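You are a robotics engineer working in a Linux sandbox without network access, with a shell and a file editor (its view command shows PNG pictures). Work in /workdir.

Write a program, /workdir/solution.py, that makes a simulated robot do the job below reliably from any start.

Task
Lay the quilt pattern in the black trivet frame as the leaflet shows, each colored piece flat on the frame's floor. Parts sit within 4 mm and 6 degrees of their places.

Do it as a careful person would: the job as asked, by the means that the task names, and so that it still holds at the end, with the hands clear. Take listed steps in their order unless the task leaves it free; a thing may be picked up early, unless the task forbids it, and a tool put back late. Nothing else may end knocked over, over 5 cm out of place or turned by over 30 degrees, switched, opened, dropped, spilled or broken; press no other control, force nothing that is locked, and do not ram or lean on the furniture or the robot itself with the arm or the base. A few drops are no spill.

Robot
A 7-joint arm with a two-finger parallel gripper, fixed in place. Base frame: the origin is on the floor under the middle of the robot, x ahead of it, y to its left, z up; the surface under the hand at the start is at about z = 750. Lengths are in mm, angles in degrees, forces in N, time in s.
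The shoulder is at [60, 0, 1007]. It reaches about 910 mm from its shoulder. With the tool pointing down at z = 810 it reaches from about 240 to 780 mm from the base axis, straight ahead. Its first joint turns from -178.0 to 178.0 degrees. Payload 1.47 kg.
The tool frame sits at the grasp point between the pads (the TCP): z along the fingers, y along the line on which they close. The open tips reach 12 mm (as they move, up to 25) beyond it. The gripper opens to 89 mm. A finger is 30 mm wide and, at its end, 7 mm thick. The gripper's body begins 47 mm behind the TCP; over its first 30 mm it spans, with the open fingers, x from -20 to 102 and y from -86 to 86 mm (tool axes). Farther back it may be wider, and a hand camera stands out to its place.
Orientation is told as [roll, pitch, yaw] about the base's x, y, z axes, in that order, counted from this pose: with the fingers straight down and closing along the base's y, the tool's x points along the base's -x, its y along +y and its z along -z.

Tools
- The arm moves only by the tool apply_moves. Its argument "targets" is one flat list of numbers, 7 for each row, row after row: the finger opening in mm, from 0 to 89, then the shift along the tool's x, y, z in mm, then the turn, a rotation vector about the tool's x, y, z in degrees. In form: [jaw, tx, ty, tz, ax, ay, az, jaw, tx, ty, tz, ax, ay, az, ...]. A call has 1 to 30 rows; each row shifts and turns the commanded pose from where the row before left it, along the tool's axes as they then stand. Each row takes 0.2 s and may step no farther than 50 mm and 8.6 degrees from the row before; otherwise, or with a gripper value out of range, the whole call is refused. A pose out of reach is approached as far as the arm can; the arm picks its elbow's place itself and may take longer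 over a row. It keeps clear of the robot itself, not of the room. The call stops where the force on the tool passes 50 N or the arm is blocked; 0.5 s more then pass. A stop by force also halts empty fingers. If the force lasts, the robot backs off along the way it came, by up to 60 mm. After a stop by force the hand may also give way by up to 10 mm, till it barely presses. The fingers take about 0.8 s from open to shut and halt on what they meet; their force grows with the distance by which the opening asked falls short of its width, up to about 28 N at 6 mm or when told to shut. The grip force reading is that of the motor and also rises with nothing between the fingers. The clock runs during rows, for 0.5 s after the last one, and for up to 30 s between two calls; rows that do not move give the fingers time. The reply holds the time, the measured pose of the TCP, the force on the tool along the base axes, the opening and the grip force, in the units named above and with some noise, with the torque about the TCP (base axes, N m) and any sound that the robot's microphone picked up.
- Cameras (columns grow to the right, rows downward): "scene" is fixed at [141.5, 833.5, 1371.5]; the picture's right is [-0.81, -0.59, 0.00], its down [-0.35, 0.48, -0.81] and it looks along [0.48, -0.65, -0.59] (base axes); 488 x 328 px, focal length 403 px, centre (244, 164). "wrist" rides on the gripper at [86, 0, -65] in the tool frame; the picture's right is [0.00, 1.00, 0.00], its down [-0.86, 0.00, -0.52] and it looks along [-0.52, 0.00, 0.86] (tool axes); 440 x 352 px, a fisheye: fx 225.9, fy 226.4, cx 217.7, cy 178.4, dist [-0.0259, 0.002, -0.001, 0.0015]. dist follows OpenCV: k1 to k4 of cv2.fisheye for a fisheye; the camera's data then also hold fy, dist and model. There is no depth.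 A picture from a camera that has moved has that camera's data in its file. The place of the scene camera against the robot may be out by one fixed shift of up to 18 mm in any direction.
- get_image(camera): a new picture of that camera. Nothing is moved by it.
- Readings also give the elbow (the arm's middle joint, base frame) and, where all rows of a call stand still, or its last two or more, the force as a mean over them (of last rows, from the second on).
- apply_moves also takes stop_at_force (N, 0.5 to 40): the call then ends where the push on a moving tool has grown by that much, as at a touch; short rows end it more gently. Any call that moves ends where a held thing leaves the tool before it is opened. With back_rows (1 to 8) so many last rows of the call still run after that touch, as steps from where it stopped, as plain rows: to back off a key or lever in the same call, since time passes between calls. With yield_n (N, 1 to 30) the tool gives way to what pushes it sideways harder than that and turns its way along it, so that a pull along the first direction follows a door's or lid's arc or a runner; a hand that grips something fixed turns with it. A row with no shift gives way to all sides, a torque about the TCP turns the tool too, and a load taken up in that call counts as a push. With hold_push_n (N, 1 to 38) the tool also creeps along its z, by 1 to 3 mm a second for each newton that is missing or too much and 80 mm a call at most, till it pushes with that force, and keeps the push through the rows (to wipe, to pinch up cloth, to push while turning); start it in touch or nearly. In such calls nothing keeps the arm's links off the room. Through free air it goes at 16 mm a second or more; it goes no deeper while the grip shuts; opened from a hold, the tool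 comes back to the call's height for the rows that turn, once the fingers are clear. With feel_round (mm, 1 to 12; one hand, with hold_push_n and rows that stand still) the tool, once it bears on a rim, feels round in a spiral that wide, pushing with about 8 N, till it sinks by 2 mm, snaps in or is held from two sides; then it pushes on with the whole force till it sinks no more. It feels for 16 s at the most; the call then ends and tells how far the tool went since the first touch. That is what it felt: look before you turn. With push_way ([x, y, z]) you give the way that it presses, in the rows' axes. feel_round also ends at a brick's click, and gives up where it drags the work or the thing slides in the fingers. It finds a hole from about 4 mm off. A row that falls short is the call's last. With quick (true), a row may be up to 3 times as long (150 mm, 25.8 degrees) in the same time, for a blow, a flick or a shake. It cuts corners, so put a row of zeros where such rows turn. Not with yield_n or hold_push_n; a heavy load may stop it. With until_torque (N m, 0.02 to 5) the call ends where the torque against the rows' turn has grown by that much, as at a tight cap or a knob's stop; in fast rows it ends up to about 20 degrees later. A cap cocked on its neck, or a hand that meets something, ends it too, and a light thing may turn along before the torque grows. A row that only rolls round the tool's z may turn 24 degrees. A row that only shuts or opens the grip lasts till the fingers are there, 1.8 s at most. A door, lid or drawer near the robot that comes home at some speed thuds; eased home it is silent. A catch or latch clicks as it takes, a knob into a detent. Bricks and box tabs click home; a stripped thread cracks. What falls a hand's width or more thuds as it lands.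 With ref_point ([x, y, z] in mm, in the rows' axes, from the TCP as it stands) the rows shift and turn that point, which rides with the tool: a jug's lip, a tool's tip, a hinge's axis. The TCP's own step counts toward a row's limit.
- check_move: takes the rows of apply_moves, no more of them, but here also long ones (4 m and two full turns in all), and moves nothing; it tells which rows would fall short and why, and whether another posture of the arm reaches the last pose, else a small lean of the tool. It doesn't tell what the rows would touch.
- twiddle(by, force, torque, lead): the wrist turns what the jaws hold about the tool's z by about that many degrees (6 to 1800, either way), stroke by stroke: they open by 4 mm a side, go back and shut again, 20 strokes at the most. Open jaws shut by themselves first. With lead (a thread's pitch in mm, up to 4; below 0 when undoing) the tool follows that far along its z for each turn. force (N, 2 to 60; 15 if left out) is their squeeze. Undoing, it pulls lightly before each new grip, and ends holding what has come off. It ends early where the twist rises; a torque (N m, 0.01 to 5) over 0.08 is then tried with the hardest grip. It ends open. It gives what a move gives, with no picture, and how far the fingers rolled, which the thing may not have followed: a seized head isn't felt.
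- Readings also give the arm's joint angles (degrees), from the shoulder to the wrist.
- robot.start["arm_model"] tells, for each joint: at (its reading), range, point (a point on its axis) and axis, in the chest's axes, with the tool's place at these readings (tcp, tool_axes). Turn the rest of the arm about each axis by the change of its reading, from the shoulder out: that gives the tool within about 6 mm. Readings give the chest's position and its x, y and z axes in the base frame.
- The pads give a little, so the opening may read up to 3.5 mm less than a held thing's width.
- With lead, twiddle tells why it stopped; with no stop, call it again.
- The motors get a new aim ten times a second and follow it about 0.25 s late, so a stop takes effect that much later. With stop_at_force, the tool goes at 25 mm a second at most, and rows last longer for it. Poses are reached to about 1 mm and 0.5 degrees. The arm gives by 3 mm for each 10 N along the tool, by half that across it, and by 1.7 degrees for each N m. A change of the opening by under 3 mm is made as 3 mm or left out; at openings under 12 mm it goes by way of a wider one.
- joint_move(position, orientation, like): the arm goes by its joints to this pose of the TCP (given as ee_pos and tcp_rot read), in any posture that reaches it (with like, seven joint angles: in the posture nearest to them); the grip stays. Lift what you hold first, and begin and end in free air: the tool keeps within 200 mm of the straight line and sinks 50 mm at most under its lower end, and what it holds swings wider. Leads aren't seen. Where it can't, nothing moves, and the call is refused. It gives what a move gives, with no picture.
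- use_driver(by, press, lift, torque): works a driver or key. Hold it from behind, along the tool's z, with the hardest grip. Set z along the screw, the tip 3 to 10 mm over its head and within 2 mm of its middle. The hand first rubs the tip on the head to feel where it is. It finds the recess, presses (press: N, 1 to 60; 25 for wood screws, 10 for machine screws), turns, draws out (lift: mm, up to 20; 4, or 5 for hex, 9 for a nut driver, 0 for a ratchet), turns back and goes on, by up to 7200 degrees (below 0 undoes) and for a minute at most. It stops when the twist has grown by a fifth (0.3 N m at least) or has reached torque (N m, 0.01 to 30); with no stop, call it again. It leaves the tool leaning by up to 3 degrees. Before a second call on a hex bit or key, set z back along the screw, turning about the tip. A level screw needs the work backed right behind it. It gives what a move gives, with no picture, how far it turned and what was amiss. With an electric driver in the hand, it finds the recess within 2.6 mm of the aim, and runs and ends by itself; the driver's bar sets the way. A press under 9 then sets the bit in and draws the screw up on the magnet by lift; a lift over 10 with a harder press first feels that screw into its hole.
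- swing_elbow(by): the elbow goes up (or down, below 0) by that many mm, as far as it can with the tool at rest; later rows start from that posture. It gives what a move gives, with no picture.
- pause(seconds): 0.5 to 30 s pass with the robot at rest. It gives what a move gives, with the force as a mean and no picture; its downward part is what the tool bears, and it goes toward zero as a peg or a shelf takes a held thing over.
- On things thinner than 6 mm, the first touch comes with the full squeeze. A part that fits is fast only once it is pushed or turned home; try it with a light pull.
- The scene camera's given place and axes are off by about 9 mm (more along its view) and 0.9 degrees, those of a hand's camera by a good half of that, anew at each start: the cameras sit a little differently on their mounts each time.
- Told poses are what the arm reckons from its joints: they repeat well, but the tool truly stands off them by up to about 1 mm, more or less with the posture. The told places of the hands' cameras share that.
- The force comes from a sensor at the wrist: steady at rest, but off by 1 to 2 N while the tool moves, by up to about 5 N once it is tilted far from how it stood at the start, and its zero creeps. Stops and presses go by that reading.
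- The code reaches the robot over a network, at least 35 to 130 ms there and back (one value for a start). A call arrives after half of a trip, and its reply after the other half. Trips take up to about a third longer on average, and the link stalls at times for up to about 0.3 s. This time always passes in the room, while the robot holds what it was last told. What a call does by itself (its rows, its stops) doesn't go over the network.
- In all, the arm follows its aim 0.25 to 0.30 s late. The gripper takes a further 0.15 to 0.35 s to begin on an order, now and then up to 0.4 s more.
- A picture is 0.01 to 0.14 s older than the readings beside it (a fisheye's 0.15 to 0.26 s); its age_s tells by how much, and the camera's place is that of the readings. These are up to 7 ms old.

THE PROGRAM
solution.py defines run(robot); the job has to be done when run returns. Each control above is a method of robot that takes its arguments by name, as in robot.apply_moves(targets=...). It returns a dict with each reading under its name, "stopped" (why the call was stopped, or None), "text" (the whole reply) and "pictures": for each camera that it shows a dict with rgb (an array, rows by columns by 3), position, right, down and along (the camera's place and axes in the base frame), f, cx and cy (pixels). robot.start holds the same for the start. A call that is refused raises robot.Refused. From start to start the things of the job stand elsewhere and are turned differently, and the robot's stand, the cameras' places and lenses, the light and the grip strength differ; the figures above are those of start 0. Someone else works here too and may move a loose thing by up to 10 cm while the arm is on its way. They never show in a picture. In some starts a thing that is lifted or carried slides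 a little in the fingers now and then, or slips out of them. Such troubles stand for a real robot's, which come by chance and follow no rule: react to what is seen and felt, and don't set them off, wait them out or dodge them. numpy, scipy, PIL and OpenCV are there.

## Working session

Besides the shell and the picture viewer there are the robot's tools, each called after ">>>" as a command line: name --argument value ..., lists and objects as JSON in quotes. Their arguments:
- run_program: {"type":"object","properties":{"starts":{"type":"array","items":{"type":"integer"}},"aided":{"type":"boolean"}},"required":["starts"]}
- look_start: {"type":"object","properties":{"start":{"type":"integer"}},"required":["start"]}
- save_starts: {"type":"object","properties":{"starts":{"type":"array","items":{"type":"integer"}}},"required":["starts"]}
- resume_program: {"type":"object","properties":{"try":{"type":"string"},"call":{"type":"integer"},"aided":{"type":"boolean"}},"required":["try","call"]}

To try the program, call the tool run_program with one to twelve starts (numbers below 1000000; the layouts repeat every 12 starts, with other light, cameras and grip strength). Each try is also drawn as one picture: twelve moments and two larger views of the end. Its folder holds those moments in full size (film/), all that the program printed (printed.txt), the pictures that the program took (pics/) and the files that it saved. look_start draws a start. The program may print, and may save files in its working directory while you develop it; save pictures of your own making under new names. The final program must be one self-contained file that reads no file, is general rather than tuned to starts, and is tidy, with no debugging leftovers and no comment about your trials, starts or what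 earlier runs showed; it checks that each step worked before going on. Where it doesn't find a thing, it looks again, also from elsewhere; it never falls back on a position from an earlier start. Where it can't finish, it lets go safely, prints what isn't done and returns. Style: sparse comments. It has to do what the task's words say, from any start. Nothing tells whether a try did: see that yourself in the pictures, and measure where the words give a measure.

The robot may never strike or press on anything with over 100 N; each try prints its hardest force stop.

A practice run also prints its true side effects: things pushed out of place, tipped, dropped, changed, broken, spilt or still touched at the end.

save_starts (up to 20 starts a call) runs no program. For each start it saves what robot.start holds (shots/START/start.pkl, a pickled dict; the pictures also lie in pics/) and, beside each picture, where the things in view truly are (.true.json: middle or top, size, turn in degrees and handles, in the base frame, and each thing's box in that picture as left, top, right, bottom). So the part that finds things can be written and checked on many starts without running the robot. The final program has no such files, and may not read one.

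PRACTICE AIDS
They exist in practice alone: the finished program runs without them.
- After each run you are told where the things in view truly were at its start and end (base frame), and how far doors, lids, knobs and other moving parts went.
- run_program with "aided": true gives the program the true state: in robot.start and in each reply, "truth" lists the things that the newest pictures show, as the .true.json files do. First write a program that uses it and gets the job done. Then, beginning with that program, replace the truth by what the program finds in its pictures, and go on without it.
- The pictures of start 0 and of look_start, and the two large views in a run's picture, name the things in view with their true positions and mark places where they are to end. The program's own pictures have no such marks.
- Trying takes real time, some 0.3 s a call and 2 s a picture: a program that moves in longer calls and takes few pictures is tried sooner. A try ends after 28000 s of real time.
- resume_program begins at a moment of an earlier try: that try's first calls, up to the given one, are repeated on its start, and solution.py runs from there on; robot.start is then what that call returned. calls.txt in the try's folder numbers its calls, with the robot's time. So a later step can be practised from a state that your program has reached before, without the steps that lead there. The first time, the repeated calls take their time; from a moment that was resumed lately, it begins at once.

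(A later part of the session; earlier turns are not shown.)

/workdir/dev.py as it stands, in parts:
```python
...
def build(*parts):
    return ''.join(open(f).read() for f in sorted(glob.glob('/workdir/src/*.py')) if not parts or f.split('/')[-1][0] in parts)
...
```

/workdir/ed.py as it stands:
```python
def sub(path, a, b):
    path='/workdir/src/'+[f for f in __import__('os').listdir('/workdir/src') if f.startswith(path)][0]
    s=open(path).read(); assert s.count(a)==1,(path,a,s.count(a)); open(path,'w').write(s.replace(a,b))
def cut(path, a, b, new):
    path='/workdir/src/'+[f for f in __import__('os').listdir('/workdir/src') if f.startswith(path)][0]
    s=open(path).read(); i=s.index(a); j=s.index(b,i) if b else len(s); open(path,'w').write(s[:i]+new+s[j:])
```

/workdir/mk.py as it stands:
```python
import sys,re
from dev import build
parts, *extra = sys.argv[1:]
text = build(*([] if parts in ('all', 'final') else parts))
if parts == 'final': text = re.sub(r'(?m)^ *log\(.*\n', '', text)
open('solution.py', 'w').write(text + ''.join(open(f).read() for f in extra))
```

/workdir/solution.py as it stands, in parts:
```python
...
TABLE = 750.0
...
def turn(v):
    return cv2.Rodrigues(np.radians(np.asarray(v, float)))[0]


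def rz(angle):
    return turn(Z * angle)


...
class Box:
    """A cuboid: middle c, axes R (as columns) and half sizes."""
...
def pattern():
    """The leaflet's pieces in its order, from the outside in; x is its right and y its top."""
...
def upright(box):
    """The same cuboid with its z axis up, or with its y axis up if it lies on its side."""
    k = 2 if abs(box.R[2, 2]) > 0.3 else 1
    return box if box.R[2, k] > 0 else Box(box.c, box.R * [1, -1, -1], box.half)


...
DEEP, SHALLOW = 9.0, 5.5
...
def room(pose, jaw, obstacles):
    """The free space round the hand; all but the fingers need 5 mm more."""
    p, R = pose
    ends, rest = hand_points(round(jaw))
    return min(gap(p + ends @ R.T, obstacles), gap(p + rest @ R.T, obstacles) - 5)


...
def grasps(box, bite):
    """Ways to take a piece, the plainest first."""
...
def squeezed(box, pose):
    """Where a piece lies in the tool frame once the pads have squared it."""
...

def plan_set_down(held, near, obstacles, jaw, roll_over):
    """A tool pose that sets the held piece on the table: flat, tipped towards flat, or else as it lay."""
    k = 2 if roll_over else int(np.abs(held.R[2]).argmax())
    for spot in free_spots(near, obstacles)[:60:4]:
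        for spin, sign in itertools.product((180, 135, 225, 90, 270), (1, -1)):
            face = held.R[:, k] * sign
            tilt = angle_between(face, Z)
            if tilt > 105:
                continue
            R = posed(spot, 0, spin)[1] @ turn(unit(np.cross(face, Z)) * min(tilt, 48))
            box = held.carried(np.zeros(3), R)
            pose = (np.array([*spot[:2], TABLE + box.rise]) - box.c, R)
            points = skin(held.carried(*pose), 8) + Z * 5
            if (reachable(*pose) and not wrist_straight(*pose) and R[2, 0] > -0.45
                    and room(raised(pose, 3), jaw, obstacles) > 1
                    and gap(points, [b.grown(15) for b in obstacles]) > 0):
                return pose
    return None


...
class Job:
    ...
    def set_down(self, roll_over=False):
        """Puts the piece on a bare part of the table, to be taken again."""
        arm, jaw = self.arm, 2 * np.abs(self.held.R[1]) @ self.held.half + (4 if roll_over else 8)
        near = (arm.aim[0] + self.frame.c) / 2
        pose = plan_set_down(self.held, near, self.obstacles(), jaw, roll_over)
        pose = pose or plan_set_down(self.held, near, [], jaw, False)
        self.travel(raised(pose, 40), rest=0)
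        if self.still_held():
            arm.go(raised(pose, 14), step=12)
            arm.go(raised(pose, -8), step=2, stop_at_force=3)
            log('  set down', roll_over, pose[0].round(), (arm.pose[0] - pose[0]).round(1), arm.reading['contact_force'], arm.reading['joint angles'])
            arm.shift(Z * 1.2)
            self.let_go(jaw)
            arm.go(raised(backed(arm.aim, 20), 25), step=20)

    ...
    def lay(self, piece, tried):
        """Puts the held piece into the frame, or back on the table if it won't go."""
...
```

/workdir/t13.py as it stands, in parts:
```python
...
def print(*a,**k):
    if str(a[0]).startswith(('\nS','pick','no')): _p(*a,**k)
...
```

View /workdir/runs/032_start30/film.png

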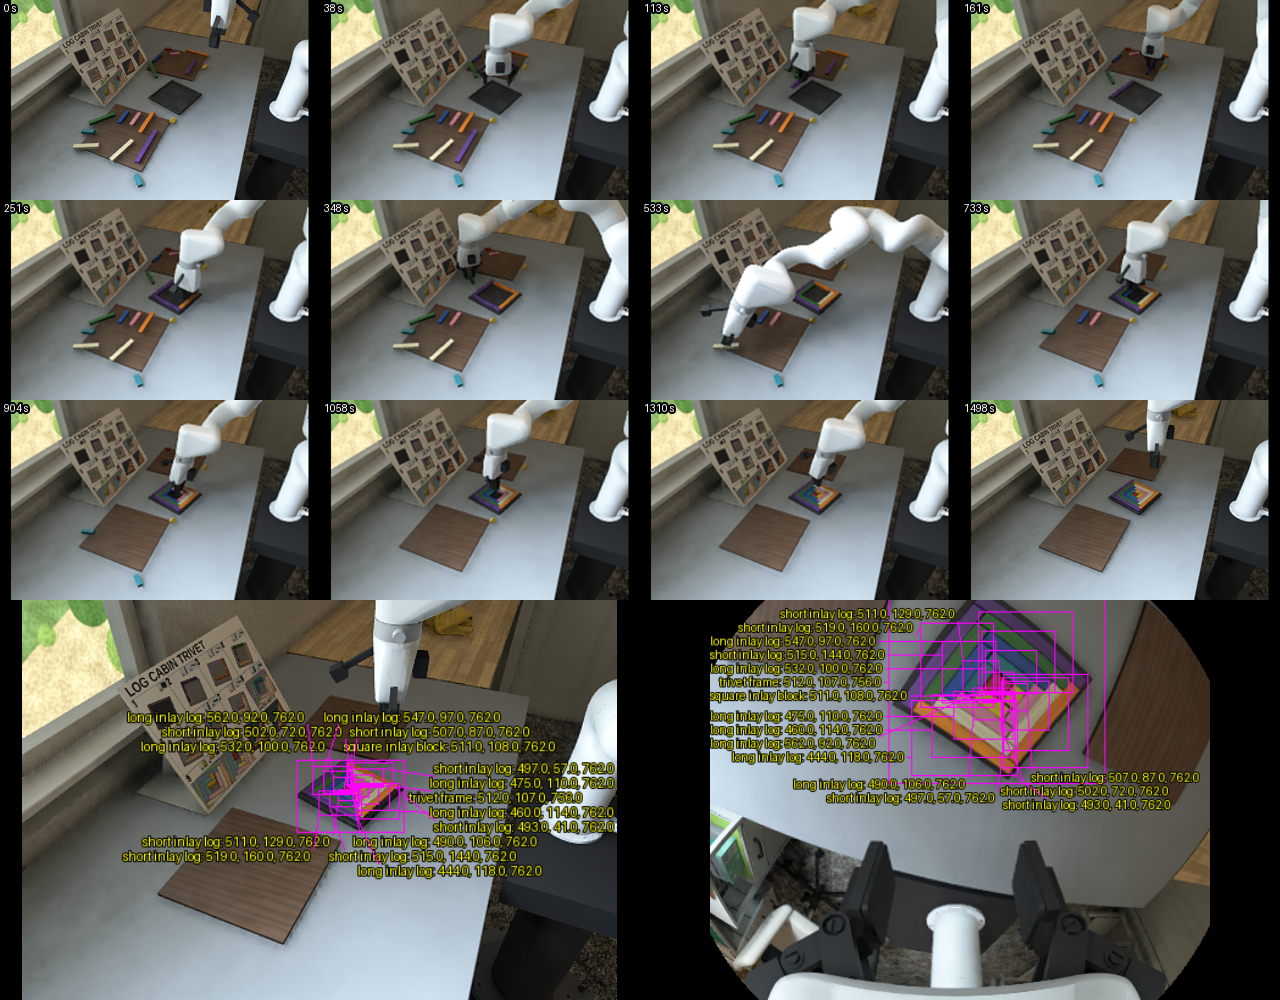

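```bash
cd /workdir && python3 - <<'E'
from ed import *
sub('f','''def plan_set_down(held, near, obstacles, jaw, roll_over):
    """A tool pose that sets the held piece on the table: flat, tipped towards flat, or else as it lay."""''','''def plan_set_down(held, near, obstacles, jaw, roll_over, most):
    """A tool pose that sets the held piece on the table as flat as a lean of at most so many degrees allows."""''')
sub('f','min(tilt, 48)','min(tilt, most)')
sub('g','''        pose = plan_set_down(self.held, near, self.obstacles(), jaw, roll_over)
        pose = pose or plan_set_down(self.held, near, [], jaw, False)
''','''        options = [(roll_over, 48), (False, 48), (False, 24), (False, 0)]
        pose = next(filter(None, (plan_set_down(self.held, near, obstacles, jaw, *option)
                                  for obstacles in (self.obstacles(), []) for option in options)))
''')
E
cat > t30.py <<'E'
from dev import *
exec(build()); log=print
rng=np.random.default_rng(0); n=bad=old=0
for p in pattern()[::2]:
  for _ in range(6):
    side=rng.random()<.4
    box=Box([560,200,765],rz(rng.uniform(0,360))@turn(Y*rng.uniform(-20,20)*(p.half[0]<40))@turn(X*(90*side+rng.uniform(-30,30))),p.half); box=upright(box); box.c[2]=TABLE+box.rise
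    G=[g for g in grasps(box,DEEP) if g.pose[1][2,0]>-0.45 and not g.true]
    for g in [G[k] for k in rng.integers(len(G),size=25)]:
        if room(g.pose,g.jaw,[])<1: continue
        held=squeezed(box,g.pose); jaw=2*np.abs(held.R[1])@held.half+8; n+=1
        r=[None]
        for o in [(g.aligned,48),(False,48),(False,24),(False,0)]:
            r=plan_set_down(held,box.c,[],jaw,*o)
            if r: break
        old+=o[1]<48; bad+=r is None
print(n,'needed fallback',old,'none',bad)
E
time OMP_NUM_THREADS=1 python3 t30.py; python3 mk.py final && python3 lint.py && grep -n "log(\|truth\|open(\|start [0-9]" solution.py
```

```text
828 needed fallback 76 none 0
1588 lines; 0 over 120
triple blanks [] log 0
205:    cast, level = np.log(seen[..., [0, 2]] / seen[..., 1:2]), seen[..., 1]
1126:    def open(self, jaw):
1148:        self.open(30)
1152:        self.open(89)
1295:        self.open(grasp.jaw)
1465:        self.open(0)
1574:        self.open(60)
real	0m44.458s
user	0m41.226s
sys	0m0.175s
```

>>> run_program --starts '[100,101,102,103,104,105,106,107,108,109,110,111]'

```text
start 100: the program ran to its end; ended at 1311 s after 1057 calls; force stops 0; side effects: none; picture: runs/033_start100/film.png
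truly, at the start (base frame, mm): trivet frame middle [622.0, 114.0, 756.0], turned -83.0 degrees; square inlay block middle [517.0, -296.0, 764.0], turned -12.0 degrees; short inlay log middle [489.0, 271.0, 764.0], turned -82.0 degrees; long inlay log middle [465.0, -125.0, 762.0], turned 66.0 degrees; short inlay log middle [655.0, 528.0, 761.0], turned -57.0 degrees; long inlay log middle [693.0, 469.0, 763.0], turned 24.0 degrees; short inlay log middle [663.0, -280.0, 764.0], turned -41.0 degrees; long inlay log middle [648.0, 238.0, 758.0], turned -178.0 degrees; short inlay log middle [642.0, 338.0, 764.0], turned -77.0 degrees; long inlay log middle [711.0, -184.0, 764.0], turned -44.0 degrees; short inlay log middle [523.0, 538.0, 756.0], turned 33.0 degrees; long inlay log middle [565.0, 429.0, 764.0], turned -82.0 degrees; short inlay log middle [676.0, 346.0, 764.0], turned -82.0 degrees; long inlay log middle [650.0, -59.0, 764.0], turned 132.0 degrees; short inlay log middle [529.0, 333.0, 764.0], turned -82.0 degrees; long inlay log middle [583.0, -213.0, 764.0], turned -82.0 degrees
truly, at the end (base frame, mm): trivet frame middle [622.0, 114.0, 756.0], turned -83.0 degrees; square inlay block middle [622.0, 113.0, 762.0], turned 97.0 degrees; short inlay log middle [625.0, 94.0, 762.0], turned -173.0 degrees; long inlay log middle [603.0, 105.0, 762.0], turned -83.0 degrees; short inlay log middle [612.0, 134.0, 762.0], turned -173.0 degrees; long inlay log middle [642.0, 116.0, 762.0], turned 97.0 degrees; short inlay log middle [626.0, 78.0, 762.0], turned 7.0 degrees; long inlay log middle [587.0, 103.0, 762.0], turned -83.0 degrees; short inlay log middle [610.0, 149.0, 762.0], turned -173.0 degrees; long inlay log middle [658.0, 118.0, 762.0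], turned 97.0 degrees; short inlay log middle [628.0, 62.0, 762.0], turned 7.0 degrees; long inlay log middle [571.0, 101.0, 762.0], turned -83.0 degrees; short inlay log middle [608.0, 165.0, 762.0], turned -173.0 degrees; long inlay log middle [674.0, 120.0, 762.0], turned -83.0 degrees; short inlay log middle [630.0, 46.0, 762.0], turned -173.0 degrees; long inlay log middle [556.0, 98.0, 762.0], turned 97.0 degrees
The quilt is laid.

start 101: the program ran to its end; ended at 1556 s after 1199 calls; force stops 0; side effects: none; picture: runs/033_start101/film.png
truly, at the start (base frame, mm): trivet frame middle [487.0, 68.0, 756.0], turned 71.0 degrees; square inlay block middle [584.0, -325.0, 764.0], turned 2.0 degrees; short inlay log middle [503.0, 237.0, 764.0], turned -90.0 degrees; long inlay log middle [730.0, -137.0, 764.0], turned -10.0 degrees; short inlay log middle [470.0, 473.0, 758.0], turned -168.0 degrees; long inlay log middle [699.0, 399.0, 764.0], turned -90.0 degrees; short inlay log middle [660.0, -308.0, 764.0], turned -165.0 degrees; long inlay log middle [612.0, 269.0, 764.0], turned 104.0 degrees; short inlay log middle [699.0, 212.0, 764.0], turned 1.0 degrees; long inlay log middle [690.0, -204.0, 764.0], turned -90.0 degrees; short inlay log middle [650.0, 383.0, 764.0], turned -90.0 degrees; long inlay log middle [648.0, 477.0, 759.0], turned -15.0 degrees; short inlay log middle [721.0, 312.0, 764.0], turned 50.0 degrees; long inlay log middle [658.0, -80.0, 764.0], turned -174.0 degrees; short inlay log middle [552.0, 293.0, 764.0], turned -90.0 degrees; long inlay log middle [594.0, -224.0, 764.0], turned -100.0 degrees
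truly, at the end (base frame, mm): trivet frame middle [487.0, 68.0, 756.0], turned 71.0 degrees; square inlay block middle [487.0, 68.0, 762.0], turned -19.0 degrees; short inlay log middle [480.0, 48.0, 762.0], turned 161.0 degrees; long inlay log middle [464.0, 67.0, 762.0], turned -109.0 degrees; short inlay log middle [486.0, 90.0, 762.0], turned 161.0 degrees; long inlay log middle [506.0, 61.0, 762.0], turned -109.0 degrees; short inlay log middle [474.0, 34.0, 762.0], turned 161.0 degrees; long inlay log middle [450.0, 73.0, 762.0], turned 71.0 degrees; short inlay log middle [491.0, 105.0, 762.0], turned -19.0 degrees; long inlay log middle [521.0, 56.0, 762.0], turned 71.0 degrees; short inlay log middle [470.0, 18.0, 762.0], turned 161.0 degrees; long inlay log middle [434.0, 78.0, 762.0], turned 71.0 degrees; short inlay log middle [496.0, 120.0, 762.0], turned -19.0 degrees; long inlay log middle [536.0, 51.0, 762.0], turned -109.0 degrees; short inlay log middle [464.0, 4.0, 762.0], turned 161.0 degrees; long inlay log middle [419.0, 83.0, 762.0], turned 71.0 degrees
The quilt is laid.

start 102: the program ran to its end; ended at 1339 s after 1072 calls; force stops 0; side effects: none; picture: runs/033_start102/film.png
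truly, at the start (base frame, mm): trivet frame middle [512.0, 107.0, 756.0], turned -16.0 degrees; square inlay block middle [696.0, -264.0, 764.0], turned -13.0 degrees; short inlay log middle [467.0, 256.0, 759.0], turned -94.0 degrees; long inlay log middle [455.0, -168.0, 758.0], turned 82.0 degrees; short inlay log middle [472.0, 537.0, 756.0], turned 139.0 degrees; long inlay log middle [732.0, 438.0, 763.0], turned 6.0 degrees; short inlay log middle [643.0, -225.0, 764.0], turned 37.0 degrees; long inlay log middle [601.0, 311.0, 764.0], turned -90.0 degrees; short inlay log middle [650.0, 319.0, 764.0], turned -90.0 degrees; long inlay log middle [714.0, -146.0, 764.0], turned -96.0 degrees; short inlay log middle [696.0, 497.0, 764.0], turned -153.0 degrees; long inlay log middle [572.0, 461.0, 764.0], turned 76.0 degrees; short inlay log middle [723.0, 361.0, 764.0], turned -127.0 degrees; long inlay log middle [686.0, -34.0, 764.0], turned -49.0 degrees; short inlay log middle [553.0, 308.0, 764.0], turned -89.0 degrees; long inlay log middle [529.0, -284.0, 764.0], turned -6.0 degrees
truly, at the end (base frame, mm): trivet frame middle [512.0, 107.0, 756.0], turned -16.0 degrees; square inlay block middle [513.0, 108.0, 762.0], turned -16.0 degrees; short inlay log middle [506.0, 87.0, 762.0], turned 164.0 degrees; long inlay log middle [490.0, 105.0, 762.0], turned -106.0 degrees; short inlay log middle [511.0, 129.0, 762.0], turned -16.0 degrees; long inlay log middle [531.0, 101.0, 762.0], turned 74.0 degrees; short inlay log middle [501.0, 72.0, 762.0], turned -16.0 degrees; long inlay log middle [475.0, 110.0, 762.0], turned -106.0 degrees; short inlay log middle [515.0, 144.0, 762.0], turned 164.0 degrees; long inlay log middle [547.0, 97.0, 762.0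], turned 74.0 degrees; short inlay log middle [497.0, 57.0, 762.0], turned -16.0 degrees; long inlay log middle [459.0, 114.0, 762.0], turned 74.0 degrees; short inlay log middle [519.0, 159.0, 762.0], turned 164.0 degrees; long inlay log middle [562.0, 92.0, 762.0], turned -106.0 degrees; short inlay log middle [493.0, 42.0, 762.0], turned 164.0 degrees; long inlay log middle [444.0, 118.0, 762.0], turned 74.0 degrees
The quilt is laid.

start 103: the program ran to its end; ended at 1411 s after 1061 calls; force stops 0; side effects: none; picture: runs/033_start103/film.png
truly, at the start (base frame, mm): trivet frame middle [607.0, 124.0, 756.0], turned -179.0 degrees; square inlay block middle [688.0, -301.0, 761.0], turned -119.0 degrees; short inlay log middle [547.0, 267.0, 764.0], turned -171.0 degrees; long inlay log middle [538.0, -103.0, 764.0], turned -168.0 degrees; short inlay log middle [574.0, 431.0, 764.0], turned 170.0 degrees; long inlay log middle [756.0, 470.0, 756.0], turned 103.0 degrees; short inlay log middle [623.0, -271.0, 764.0], turned 126.0 degrees; long inlay log middle [630.0, 358.0, 764.0], turned -170.0 degrees; short inlay log middle [677.0, 232.0, 758.0], turned 180.0 degrees; long inlay log middle [689.0, -179.0, 764.0], turned 66.0 degrees; short inlay log middle [650.0, 433.0, 764.0], turned -90.0 degrees; long inlay log middle [731.0, 543.0, 756.0], turned -15.0 degrees; short inlay log middle [699.0, 335.0, 764.0], turned -90.0 degrees; long inlay log middle [484.0, -63.0, 764.0], turned 91.0 degrees; short inlay log middle [520.0, 349.0, 764.0], turned 167.0 degrees; long inlay log middle [512.0, -180.0, 764.0], turned 172.0 degrees
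truly, at the end (base frame, mm): trivet frame middle [607.0, 124.0, 756.0], turned -179.0 degrees; square inlay block middle [607.0, 124.0, 762.0], turned -179.0 degrees; short inlay log middle [608.0, 104.0, 762.0], turned -179.0 degrees; long inlay log middle [586.0, 116.0, 762.0], turned -89.0 degrees; short inlay log middle [599.0, 144.0, 762.0], turned -179.0 degrees; long inlay log middle [628.0, 123.0, 762.0], turned 91.0 degrees; short inlay log middle [607.0, 87.0, 762.0], turned -179.0 degrees; long inlay log middle [570.0, 117.0, 762.0], turned -89.0 degrees; short inlay log middle [599.0, 161.0, 762.0], turned -179.0 degrees; long inlay log middle [643.0, 124.0, 762.0], turned 91.0 degrees; short inlay log middle [607.0, 71.0, 762.0], turned 1.0 degrees; long inlay log middle [554.0, 116.0, 762.0], turned 91.0 degrees; short inlay log middle [598.0, 176.0, 762.0], turned -179.0 degrees; long inlay log middle [659.0, 124.0, 762.0], turned -89.0 degrees; short inlay log middle [608.0, 56.0, 762.0], turned -179.0 degrees; long inlay log middle [539.0, 115.0, 762.0], turned -89.0 degrees
The quilt is laid.

start 104: the program ran to its end; ended at 1326 s after 1037 calls; force stops 0; side effects: none; picture: runs/033_start104/film.png
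truly, at the start (base frame, mm): trivet frame middle [634.0, 70.0, 756.0], turned 158.0 degrees; square inlay block middle [651.0, -355.0, 756.0], turned 4.0 degrees; short inlay log middle [515.0, 270.0, 764.0], turned -13.0 degrees; long inlay log middle [631.0, -121.0, 764.0], turned -152.0 degrees; short inlay log middle [638.0, 488.0, 756.0], turned 2.0 degrees; long inlay log middle [744.0, 393.0, 761.0], turned -146.0 degrees; short inlay log middle [499.0, -348.0, 756.0], turned 173.0 degrees; long inlay log middle [605.0, 239.0, 764.0], turned -109.0 degrees; short inlay log middle [650.0, 269.0, 764.0], turned -90.0 degrees; long inlay log middle [696.0, -194.0, 764.0], turned -90.0 degrees; short inlay log middle [637.0, 409.0, 764.0], turned 89.0 degrees; long inlay log middle [601.0, 383.0, 764.0], turned -90.0 degrees; short inlay log middle [699.0, 285.0, 764.0], turned -90.0 degrees; long inlay log middle [729.0, -311.0, 764.0], turned -83.0 degrees; short inlay log middle [552.0, 293.0, 764.0], turned -90.0 degrees; long inlay log middle [584.0, -232.0, 764.0], turned -90.0 degrees
truly, at the end (base frame, mm): trivet frame middle [634.0, 70.0, 756.0], turned 158.0 degrees; square inlay block middle [633.0, 71.0, 762.0], turned -22.0 degrees; short inlay log middle [627.0, 51.0, 762.0], turned -22.0 degrees; long inlay log middle [612.0, 71.0, 762.0], turned -112.0 degrees; short inlay log middle [635.0, 93.0, 762.0], turned -22.0 degrees; long inlay log middle [653.0, 62.0, 762.0], turned -112.0 degrees; short inlay log middle [621.0, 36.0, 762.0], turned 158.0 degrees; long inlay log middle [597.0, 77.0, 762.0], turned -112.0 degrees; short inlay log middle [641.0, 107.0, 762.0], turned 158.0 degrees; long inlay log middle [668.0, 57.0, 762.0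], turned 68.0 degrees; short inlay log middle [614.0, 22.0, 762.0], turned -22.0 degrees; long inlay log middle [583.0, 82.0, 762.0], turned -112.0 degrees; short inlay log middle [647.0, 122.0, 762.0], turned 158.0 degrees; long inlay log middle [683.0, 51.0, 762.0], turned -112.0 degrees; short inlay log middle [608.0, 7.0, 762.0], turned 158.0 degrees; long inlay log middle [568.0, 88.0, 762.0], turned 68.0 degrees
The quilt is laid.

start 105: the program ran to its end; ended at 1342 s after 1034 calls; force stops 0; side effects: none; picture: runs/033_start105/film.png
truly, at the start (base frame, mm): trivet frame middle [622.0, 83.0, 756.0], turned -170.0 degrees; square inlay block middle [708.0, -238.0, 764.0], turned -164.0 degrees; short inlay log middle [517.0, 235.0, 763.0], turned -53.0 degrees; long inlay log middle [655.0, -142.0, 764.0], turned -19.0 degrees; short inlay log middle [545.0, 332.0, 764.0], turned -25.0 degrees; long inlay log middle [617.0, 483.0, 761.0], turned 109.0 degrees; short inlay log middle [539.0, -178.0, 764.0], turned -103.0 degrees; long inlay log middle [648.0, 266.0, 764.0], turned -94.0 degrees; short inlay log middle [693.0, 283.0, 764.0], turned 91.0 degrees; long inlay log middle [699.0, -286.0, 764.0], turned 12.0 degrees; short inlay log middle [524.0, 380.0, 764.0], turned 6.0 degrees; long inlay log middle [655.0, 387.0, 764.0], turned -94.0 degrees; short inlay log middle [747.0, 283.0, 764.0], turned -94.0 degrees; long inlay log middle [761.0, -114.0, 764.0], turned 97.0 degrees; short inlay log middle [601.0, 300.0, 764.0], turned -94.0 degrees; long inlay log middle [567.0, -349.0, 762.0], turned -166.0 degrees
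truly, at the end (base frame, mm): trivet frame middle [622.0, 83.0, 756.0], turned -170.0 degrees; square inlay block middle [623.0, 83.0, 762.0], turned -170.0 degrees; short inlay log middle [626.0, 63.0, 762.0], turned 10.0 degrees; long inlay log middle [603.0, 71.0, 762.0], turned -80.0 degrees; short inlay log middle [611.0, 103.0, 762.0], turned 10.0 degrees; long inlay log middle [642.0, 87.0, 762.0], turned -80.0 degrees; short inlay log middle [628.0, 47.0, 762.0], turned 10.0 degrees; long inlay log middle [588.0, 69.0, 762.0], turned 100.0 degrees; short inlay log middle [608.0, 118.0, 762.0], turned 10.0 degrees; long inlay log middle [658.0, 89.0, 762.0], turned -80.0 degrees; short inlay log middle [632.0, 32.0, 762.0], turned 10.0 degrees; long inlay log middle [572.0, 67.0, 762.0], turned 100.0 degrees; short inlay log middle [606.0, 134.0, 762.0], turned -170.0 degrees; long inlay log middle [674.0, 92.0, 762.0], turned 100.0 degrees; short inlay log middle [634.0, 16.0, 762.0], turned -170.0 degrees; long inlay log middle [556.0, 63.0, 762.0], turned 100.0 degrees
The quilt is laid.

start 106: the program ran to its end; ended at 1387 s after 1089 calls; force stops 0; side effects: none; picture: runs/033_start106/film.png
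truly, at the start (base frame, mm): trivet frame middle [578.0, 91.0, 756.0], turned -108.0 degrees; square inlay block middle [503.0, -290.0, 764.0], turned -85.0 degrees; short inlay log middle [486.0, 280.0, 764.0], turned 6.0 degrees; long inlay log middle [723.0, -101.0, 764.0], turned 20.0 degrees; short inlay log middle [744.0, 385.0, 761.0], turned -20.0 degrees; long inlay log middle [505.0, 536.0, 756.0], turned -165.0 degrees; short inlay log middle [662.0, -205.0, 764.0], turned 4.0 degrees; long inlay log middle [594.0, 343.0, 764.0], turned 112.0 degrees; short inlay log middle [655.0, 256.0, 764.0], turned 117.0 degrees; long inlay log middle [713.0, -287.0, 764.0], turned -56.0 degrees; short inlay log middle [723.0, 535.0, 761.0], turned -110.0 degrees; long inlay log middle [602.0, 451.0, 764.0], turned 102.0 degrees; short inlay log middle [699.0, 335.0, 764.0], turned -90.0 degrees; long inlay log middle [486.0, -93.0, 764.0], turned -88.0 degrees; short inlay log middle [552.0, 343.0, 764.0], turned -90.0 degrees; long inlay log middle [587.0, -290.0, 764.0], turned -142.0 degrees
truly, at the end (base frame, mm): trivet frame middle [578.0, 91.0, 756.0], turned -108.0 degrees; square inlay block middle [577.0, 92.0, 762.0], turned -109.0 degrees; short inlay log middle [571.0, 71.0, 762.0], turned -18.0 degrees; long inlay log middle [555.0, 90.0, 762.0], turned -108.0 degrees; short inlay log middle [577.0, 113.0, 762.0], turned -18.0 degrees; long inlay log middle [597.0, 84.0, 762.0], turned -108.0 degrees; short inlay log middle [567.0, 56.0, 762.0], turned -18.0 degrees; long inlay log middle [541.0, 96.0, 762.0], turned 72.0 degrees; short inlay log middle [582.0, 129.0, 762.0], turned 162.0 degrees; long inlay log middle [612.0, 79.0, 762.0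], turned 72.0 degrees; short inlay log middle [561.0, 41.0, 762.0], turned 162.0 degrees; long inlay log middle [526.0, 101.0, 762.0], turned 72.0 degrees; short inlay log middle [587.0, 143.0, 762.0], turned 162.0 degrees; long inlay log middle [627.0, 75.0, 762.0], turned 72.0 degrees; short inlay log middle [556.0, 26.0, 762.0], turned 162.0 degrees; long inlay log middle [510.0, 105.0, 762.0], turned -108.0 degrees
The quilt is laid.

start 107: the program ran to its end; ended at 1338 s after 1063 calls; force stops 0; side effects: none; picture: runs/033_start107/film.png
truly, at the start (base frame, mm): trivet frame middle [508.0, 98.0, 756.0], turned 75.0 degrees; square inlay block middle [496.0, -166.0, 764.0], turned -78.0 degrees; short inlay log middle [625.0, 248.0, 762.0], turned -72.0 degrees; long inlay log middle [583.0, -97.0, 764.0], turned 160.0 degrees; short inlay log middle [526.0, 541.0, 756.0], turned 75.0 degrees; long inlay log middle [627.0, 524.0, 761.0], turned -49.0 degrees; short inlay log middle [590.0, -240.0, 764.0], turned -41.0 degrees; long inlay log middle [601.0, 311.0, 764.0], turned -90.0 degrees; short inlay log middle [650.0, 319.0, 764.0], turned -90.0 degrees; long inlay log middle [713.0, -229.0, 764.0], turned 115.0 degrees; short inlay log middle [737.0, 485.0, 763.0], turned -159.0 degrees; long inlay log middle [601.0, 433.0, 764.0], turned -90.0 degrees; short inlay log middle [701.0, 282.0, 764.0], turned 65.0 degrees; long inlay log middle [644.0, -123.0, 764.0], turned -89.0 degrees; short inlay log middle [552.0, 343.0, 764.0], turned -90.0 degrees; long inlay log middle [557.0, -290.0, 764.0], turned -1.0 degrees
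truly, at the end (base frame, mm): trivet frame middle [508.0, 98.0, 756.0], turned 75.0 degrees; square inlay block middle [508.0, 97.0, 762.0], turned -15.0 degrees; short inlay log middle [504.0, 77.0, 762.0], turned -15.0 degrees; long inlay log middle [486.0, 96.0, 762.0], turned -105.0 degrees; short inlay log middle [507.0, 120.0, 762.0], turned 165.0 degrees; long inlay log middle [528.0, 91.0, 762.0], turned -105.0 degrees; short inlay log middle [499.0, 62.0, 762.0], turned -15.0 degrees; long inlay log middle [471.0, 100.0, 762.0], turned -105.0 degrees; short inlay log middle [511.0, 135.0, 762.0], turned 165.0 degrees; long inlay log middle [543.0, 88.0, 762.0], turned -105.0 degrees; short inlay log middle [494.0, 47.0, 762.0], turned 165.0 degrees; long inlay log middle [456.0, 104.0, 762.0], turned -105.0 degrees; short inlay log middle [514.0, 150.0, 762.0], turned -15.0 degrees; long inlay log middle [559.0, 84.0, 762.0], turned 75.0 degrees; short inlay log middle [491.0, 32.0, 762.0], turned 165.0 degrees; long inlay log middle [440.0, 107.0, 762.0], turned 75.0 degrees
The quilt is laid.

start 108: the program ran to its end; ended at 1428 s after 1105 calls; force stops 0; side effects: none; picture: runs/033_start108/film.png
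truly, at the start (base frame, mm): trivet frame middle [571.0, 110.0, 756.0], turned -90.0 degrees; square inlay block middle [683.0, -289.0, 763.0], turned 66.0 degrees; short inlay log middle [526.0, 257.0, 764.0], turned 84.0 degrees; long inlay log middle [573.0, -75.0, 764.0], turned -90.0 degrees; short inlay log middle [525.0, 467.0, 764.0], turned 143.0 degrees; long inlay log middle [670.0, 438.0, 764.0], turned -5.0 degrees; short inlay log middle [483.0, -250.0, 764.0], turned 103.0 degrees; long inlay log middle [601.0, 311.0, 764.0], turned -90.0 degrees; short inlay log middle [652.0, 245.0, 763.0], turned 82.0 degrees; long inlay log middle [704.0, -207.0, 764.0], turned 81.0 degrees; short inlay log middle [746.0, 379.0, 756.0], turned -103.0 degrees; long inlay log middle [684.0, 504.0, 764.0], turned -137.0 degrees; short inlay log middle [699.0, 335.0, 764.0], turned -90.0 degrees; long inlay log middle [632.0, -49.0, 764.0], turned 74.0 degrees; short inlay log middle [552.0, 343.0, 764.0], turned -90.0 degrees; long inlay log middle [565.0, -257.0, 764.0], turned -79.0 degrees
truly, at the end (base frame, mm): trivet frame middle [571.0, 110.0, 756.0], turned -90.0 degrees; square inlay block middle [572.0, 110.0, 762.0], turned 0.0 degrees; short inlay log middle [572.0, 89.0, 762.0], turned 0.0 degrees; long inlay log middle [550.0, 103.0, 762.0], turned 90.0 degrees; short inlay log middle [564.0, 131.0, 762.0], turned 180.0 degrees; long inlay log middle [592.0, 109.0, 762.0], turned 90.0 degrees; short inlay log middle [571.0, 73.0, 762.0], turned 180.0 degrees; long inlay log middle [534.0, 103.0, 762.0], turned -90.0 degrees; short inlay log middle [564.0, 146.0, 762.0], turned 0.0 degrees; long inlay log middle [607.0, 109.0, 762.0], turned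 -90.0 degrees; short inlay log middle [571.0, 58.0, 762.0], turned -180.0 degrees; long inlay log middle [518.0, 102.0, 762.0], turned -90.0 degrees; short inlay log middle [563.0, 162.0, 762.0], turned 180.0 degrees; long inlay log middle [623.0, 110.0, 762.0], turned 90.0 degrees; short inlay log middle [570.0, 42.0, 762.0], turned 180.0 degrees; long inlay log middle [503.0, 102.0, 762.0], turned 90.0 degrees
The quilt is laid.

start 109: the program ran to its end; ended at 1472 s after 1103 calls; force stops 0; side effects: none; picture: runs/033_start109/film.png
truly, at the start (base frame, mm): trivet frame middle [481.0, 102.0, 756.0], turned -150.0 degrees; square inlay block middle [632.0, -130.0, 764.0], turned -157.0 degrees; short inlay log middle [504.0, 274.0, 764.0], turned -90.0 degrees; long inlay log middle [461.0, -85.0, 758.0], turned 81.0 degrees; short inlay log middle [531.0, 523.0, 756.0], turned 175.0 degrees; long inlay log middle [706.0, 461.0, 764.0], turned 86.0 degrees; short inlay log middle [548.0, -303.0, 761.0], turned -133.0 degrees; long inlay log middle [602.0, 299.0, 764.0], turned -90.0 degrees; short inlay log middle [655.0, 247.0, 764.0], turned -107.0 degrees; long inlay log middle [705.0, -185.0, 764.0], turned -161.0 degrees; short inlay log middle [650.0, 421.0, 764.0], turned -90.0 degrees; long inlay log middle [590.0, 420.0, 764.0], turned -89.0 degrees; short inlay log middle [700.0, 323.0, 764.0], turned -90.0 degrees; long inlay log middle [660.0, -40.0, 764.0], turned -132.0 degrees; short inlay log middle [553.0, 330.0, 764.0], turned -90.0 degrees; long inlay log middle [589.0, -189.0, 764.0], turned -90.0 degrees
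truly, at the end (base frame, mm): trivet frame middle [481.0, 102.0, 756.0], turned -150.0 degrees; square inlay block middle [481.0, 103.0, 762.0], turned -60.0 degrees; short inlay log middle [492.0, 84.0, 762.0], turned -150.0 degrees; long inlay log middle [467.0, 84.0, 762.0], turned 120.0 degrees; short inlay log middle [463.0, 116.0, 762.0], turned -150.0 degrees; long inlay log middle [499.0, 112.0, 762.0], turned -60.0 degrees; short inlay log middle [499.0, 70.0, 762.0], turned -150.0 degrees; long inlay log middle [453.0, 77.0, 762.0], turned 120.0 degrees; short inlay log middle [456.0, 130.0, 762.0], turned -150.0 degrees; long inlay log middle [513.0, 120.0, 762.0], turned 120.0 degrees; short inlay log middle [506.0, 56.0, 762.0], turned -150.0 degrees; long inlay log middle [439.0, 69.0, 762.0], turned 120.0 degrees; short inlay log middle [448.0, 144.0, 762.0], turned -150.0 degrees; long inlay log middle [526.0, 127.0, 762.0], turned 120.0 degrees; short inlay log middle [515.0, 42.0, 762.0], turned -150.0 degrees; long inlay log middle [426.0, 61.0, 762.0], turned -60.0 degrees
The quilt is laid.

start 110: the program ran to its end; ended at 1529 s after 1127 calls; force stops 0; side effects: none; picture: runs/033_start110/film.png
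truly, at the start (base frame, mm): trivet frame middle [582.0, 50.0, 756.0], turned 75.0 degrees; square inlay block middle [690.0, -321.0, 764.0], turned 45.0 degrees; short inlay log middle [530.0, 187.0, 758.0], turned 159.0 degrees; long inlay log middle [731.0, -145.0, 764.0], turned -132.0 degrees; short inlay log middle [806.0, 332.0, 756.0], turned 113.0 degrees; long inlay log middle [786.0, 424.0, 762.0], turned 162.0 degrees; short inlay log middle [754.0, -313.0, 764.0], turned -73.0 degrees; long inlay log middle [534.0, 239.0, 764.0], turned -174.0 degrees; short inlay log middle [700.0, 269.0, 764.0], turned -90.0 degrees; long inlay log middle [747.0, -227.0, 764.0], turned 44.0 degrees; short inlay log middle [630.0, 427.0, 764.0], turned -49.0 degrees; long inlay log middle [526.0, 467.0, 756.0], turned -177.0 degrees; short inlay log middle [650.0, 231.0, 764.0], turned -73.0 degrees; long inlay log middle [684.0, -173.0, 764.0], turned -92.0 degrees; short inlay log middle [602.0, 293.0, 764.0], turned -90.0 degrees; long inlay log middle [639.0, -269.0, 764.0], turned -101.0 degrees
truly, at the end (base frame, mm): trivet frame middle [663.0, 37.0, 756.0], turned 76.0 degrees; square inlay block middle [663.0, 37.0, 762.0], turned -14.0 degrees; short inlay log middle [658.0, 17.0, 762.0], turned 166.0 degrees; long inlay log middle [641.0, 34.0, 762.0], turned -104.0 degrees; short inlay log middle [661.0, 59.0, 762.0], turned -14.0 degrees; long inlay log middle [683.0, 33.0, 762.0], turned -104.0 degrees; short inlay log middle [653.0, 2.0, 762.0], turned -14.0 degrees; long inlay log middle [626.0, 39.0, 762.0], turned -104.0 degrees; short inlay log middle [665.0, 74.0, 762.0], turned 166.0 degrees; long inlay log middle [698.0, 28.0, 762.0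], turned 76.0 degrees; short inlay log middle [650.0, -13.0, 762.0], turned -14.0 degrees; long inlay log middle [611.0, 43.0, 762.0], turned -104.0 degrees; short inlay log middle [668.0, 90.0, 762.0], turned 166.0 degrees; long inlay log middle [714.0, 24.0, 762.0], turned 76.0 degrees; short inlay log middle [646.0, -29.0, 762.0], turned 166.0 degrees; long inlay log middle [595.0, 47.0, 762.0], turned 76.0 degrees
The quilt is laid.

start 111: the program ran to its end; ended at 1438 s after 1092 calls; force stops 1, the hardest at 50 N; side effects: none; picture: runs/033_start111/film.png
truly, at the start (base frame, mm): trivet frame middle [552.0, 106.0, 756.0], turned -92.0 degrees; square inlay block middle [572.0, -155.0, 764.0], turned 176.0 degrees; short inlay log middle [478.0, 283.0, 764.0], turned 67.0 degrees; long inlay log middle [579.0, -48.0, 764.0], turned 130.0 degrees; short inlay log middle [728.0, 516.0, 761.0], turned 23.0 degrees; long inlay log middle [512.0, 474.0, 764.0], turned 108.0 degrees; short inlay log middle [514.0, -262.0, 764.0], turned 27.0 degrees; long inlay log middle [601.0, 311.0, 764.0], turned -90.0 degrees; short inlay log middle [650.0, 319.0, 764.0], turned -90.0 degrees; long inlay log middle [690.0, -175.0, 764.0], turned -16.0 degrees; short inlay log middle [599.0, 462.0, 764.0], turned -1.0 degrees; long inlay log middle [554.0, 541.0, 761.0], turned -92.0 degrees; short inlay log middle [699.0, 335.0, 764.0], turned -90.0 degrees; long inlay log middle [637.0, -67.0, 764.0], turned -84.0 degrees; short inlay log middle [562.0, 271.0, 764.0], turned 86.0 degrees; long inlay log middle [682.0, -296.0, 761.0], turned 170.0 degrees
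truly, at the end (base frame, mm): trivet frame middle [552.0, 106.0, 756.0], turned -92.0 degrees; square inlay block middle [553.0, 106.0, 762.0], turned -93.0 degrees; short inlay log middle [552.0, 85.0, 762.0], turned -2.0 degrees; long inlay log middle [531.0, 98.0, 762.0], turned -92.0 degrees; short inlay log middle [545.0, 127.0, 762.0], turned -2.0 degrees; long inlay log middle [573.0, 104.0, 762.0], turned 88.0 degrees; short inlay log middle [551.0, 69.0, 762.0], turned -2.0 degrees; long inlay log middle [515.0, 100.0, 762.0], turned -92.0 degrees; short inlay log middle [546.0, 142.0, 762.0], turned 178.0 degrees; long inlay log middle [588.0, 103.0, 762.0], turned 88.0 degrees; short inlay log middle [549.0, 53.0, 762.0], turned -2.0 degrees; long inlay log middle [499.0, 100.0, 762.0], turned -92.0 degrees; short inlay log middle [546.0, 158.0, 762.0], turned 178.0 degrees; long inlay log middle [604.0, 103.0, 762.0], turned 88.0 degrees; short inlay log middle [549.0, 37.0, 762.0], turned -2.0 degrees; long inlay log middle [483.0, 100.0, 762.0], turned -92.0 degrees
The quilt is laid.
```

```bash
cd /workdir && cp solution.py final_v10.py && cp -r src src_v10; ls runs/033_start111 runs/033_start111/pics | head -20; ls runs/033_start111/pics | wc -l; head -c 1500 runs/033_start111/calls.txt; echo; grep -n -i "stop" runs/033_start111/calls.txt | grep -v stop_at_force | head; tail -c 600 runs/033_start111/calls.txt
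```

```text
runs/033_start111:
calls.txt
film
film.png
pics
printed.txt
solution.py

runs/033_start111/pics:
000_scene.json
000_scene.png
000_wrist.json
000_wrist.png
004_wrist.json
004_wrist.png
006_wrist.json
006_wrist.png
008_wrist.json
008_wrist.png
011_wrist.json
316
1 3.8 s joint_move
2 6.6 s apply_moves
3 6.8 s get_image
4 9.0 s apply_moves
5 9.1 s get_image
6 11.3 s apply_moves
7 11.4 s get_image
8 13.5 s apply_moves
9 13.7 s get_image
10 15.8 s apply_moves
11 16.0 s get_image
12 18.1 s apply_moves
13 18.2 s get_image
14 20.2 s apply_moves
15 20.3 s get_image
16 22.3 s apply_moves
17 22.4 s get_image
18 24.4 s apply_moves
19 24.5 s get_image
20 26.4 s apply_moves
21 26.5 s get_image
22 31.1 s apply_moves
23 31.2 s get_image
24 32.9 s apply_moves
25 33.0 s get_image
26 35.1 s apply_moves
27 35.3 s get_image
28 39.4 s apply_moves
29 39.6 s get_image
30 42.1 s apply_moves
31 42.4 s get_image
32 46.1 s apply_moves
33 46.3 s get_image
34 52.0 s apply_moves
35 52.2 s get_image
36 54.4 s apply_moves
37 54.5 s get_image
38 58.7 s apply_moves
39 58.8 s get_image
40 61.3 s apply_moves
41 61.5 s get_image
42 65.2 s apply_moves
43 65.4 s get_image
44 91.4 s apply_moves
45 91.6 s get_image
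46 93.1 s apply_moves
47 93.3 s get_image
48 95.7 s apply_moves
49 95.8 s get_image
50 96.9 s apply_moves
51 98.6 s apply_moves
52 99.5 s apply_moves
53 100.4 s apply_moves
54 101.7 s apply_moves
55 103.1 s apply_moves
56 104.2 s apply_moves
57 105.5 s apply_moves
58 109.2 s apply_moves
59 110.5 s apply_moves
60 113.2 s apply_moves
61 114.0 s apply_moves
62 115.3 s apply_moves
63 116.8 s apply_moves
64 118.2 s apply_moves
65 120.7 s apply_moves
66 120.8 s get_image
67 122.4 s apply_moves
68 122.5 s get_image
69 124.7 s apply_moves
70 124.8 s get_image
71 125.9 s 
moves
1070 1407.0 s apply_moves
1071 1408.9 s apply_moves
1072 1409.8 s apply_moves
1073 1410.7 s apply_moves
1074 1411.6 s apply_moves
1075 1413.6 s apply_moves
1076 1414.5 s apply_moves
1077 1415.5 s apply_moves
1078 1416.5 s apply_moves
1079 1417.7 s apply_moves
1080 1421.4 s apply_moves
1081 1423.3 s apply_moves
1082 1425.1 s apply_moves
1083 1426.0 s apply_moves
1084 1426.9 s apply_moves
1085 1427.8 s apply_moves
1086 1428.9 s apply_moves
1087 1430.0 s apply_moves
1088 1433.3 s apply_moves
1089 1433.5 s get_image
1090 1435.4 s apply_moves
1091 1435.5 s get_image
1092 1438.0 s apply_moves
```

View /workdir/runs/033_start110/film.png

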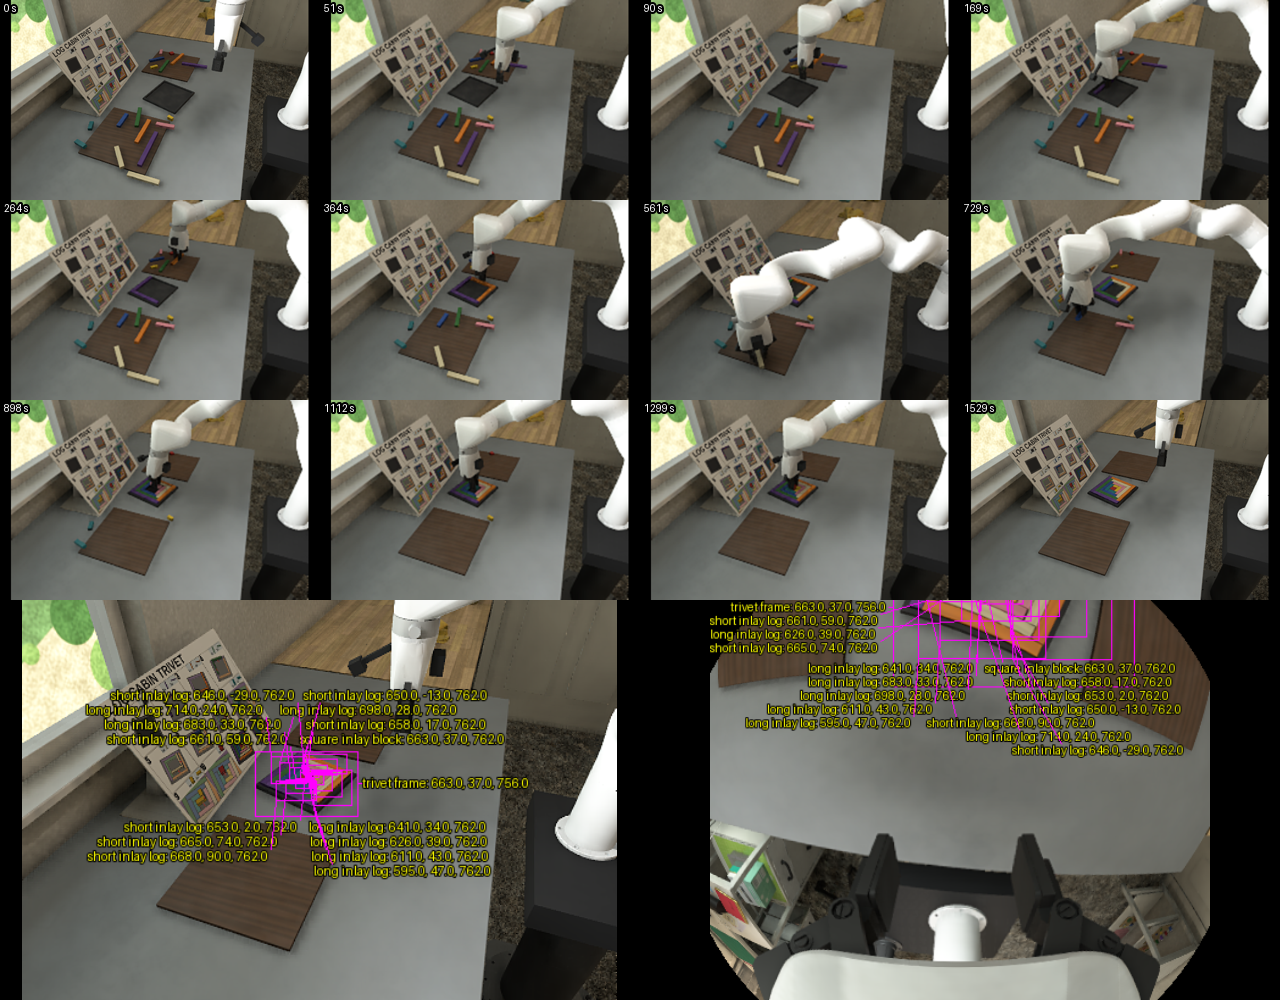

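View /workdir/runs/033_start111/film.png

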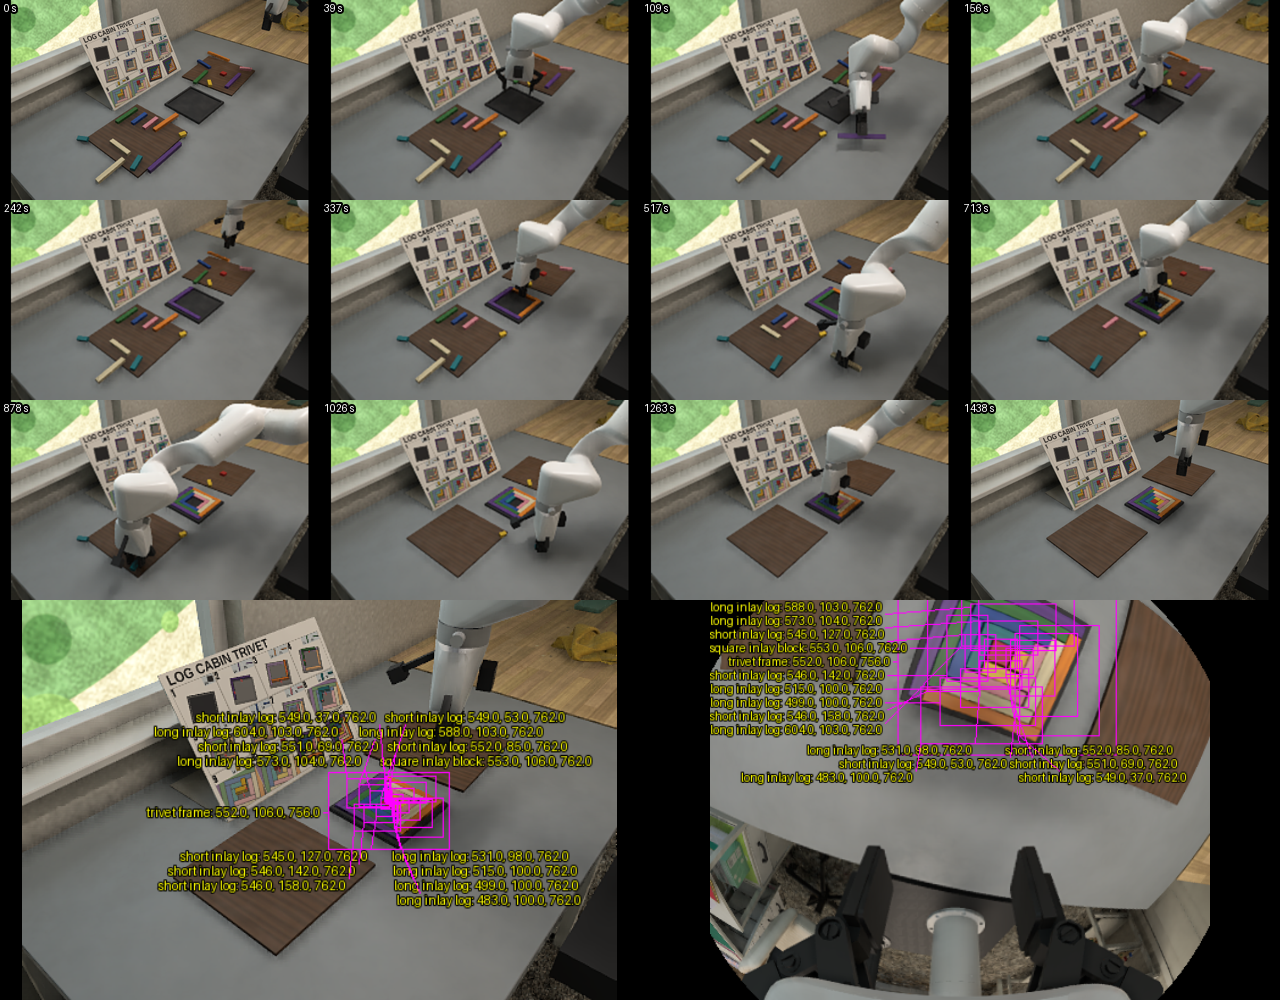

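```bash
cd /workdir && python3 mk.py all rec.py && cat rec.py
```

```text
import pickle as _pk, zlib as _z
class _Rec:
    def __init__(s, robot):
        s.r, s.start, s.Refused, s.log = robot, robot.start, robot.Refused, [('start', {}, dict(robot.start))]
    def __getattr__(s, name):
        def call(**kw):
            out = getattr(s.r, name)(**kw)
            s.log.append((name, kw, dict(out)))
            return out
        return call
    def save(s):
        _pk.dump(s.log, open('log.pkl', 'wb'))
_run = run
_lines = []
def log(*a, end='\n'):
    _lines.append(' '.join(map(str, a)) + end)
def run(robot):
    r = _Rec(robot)
    try:
        _run(r)
    finally:
        r.save()
        open('debug.txt', 'w').write(''.join(_lines))
```

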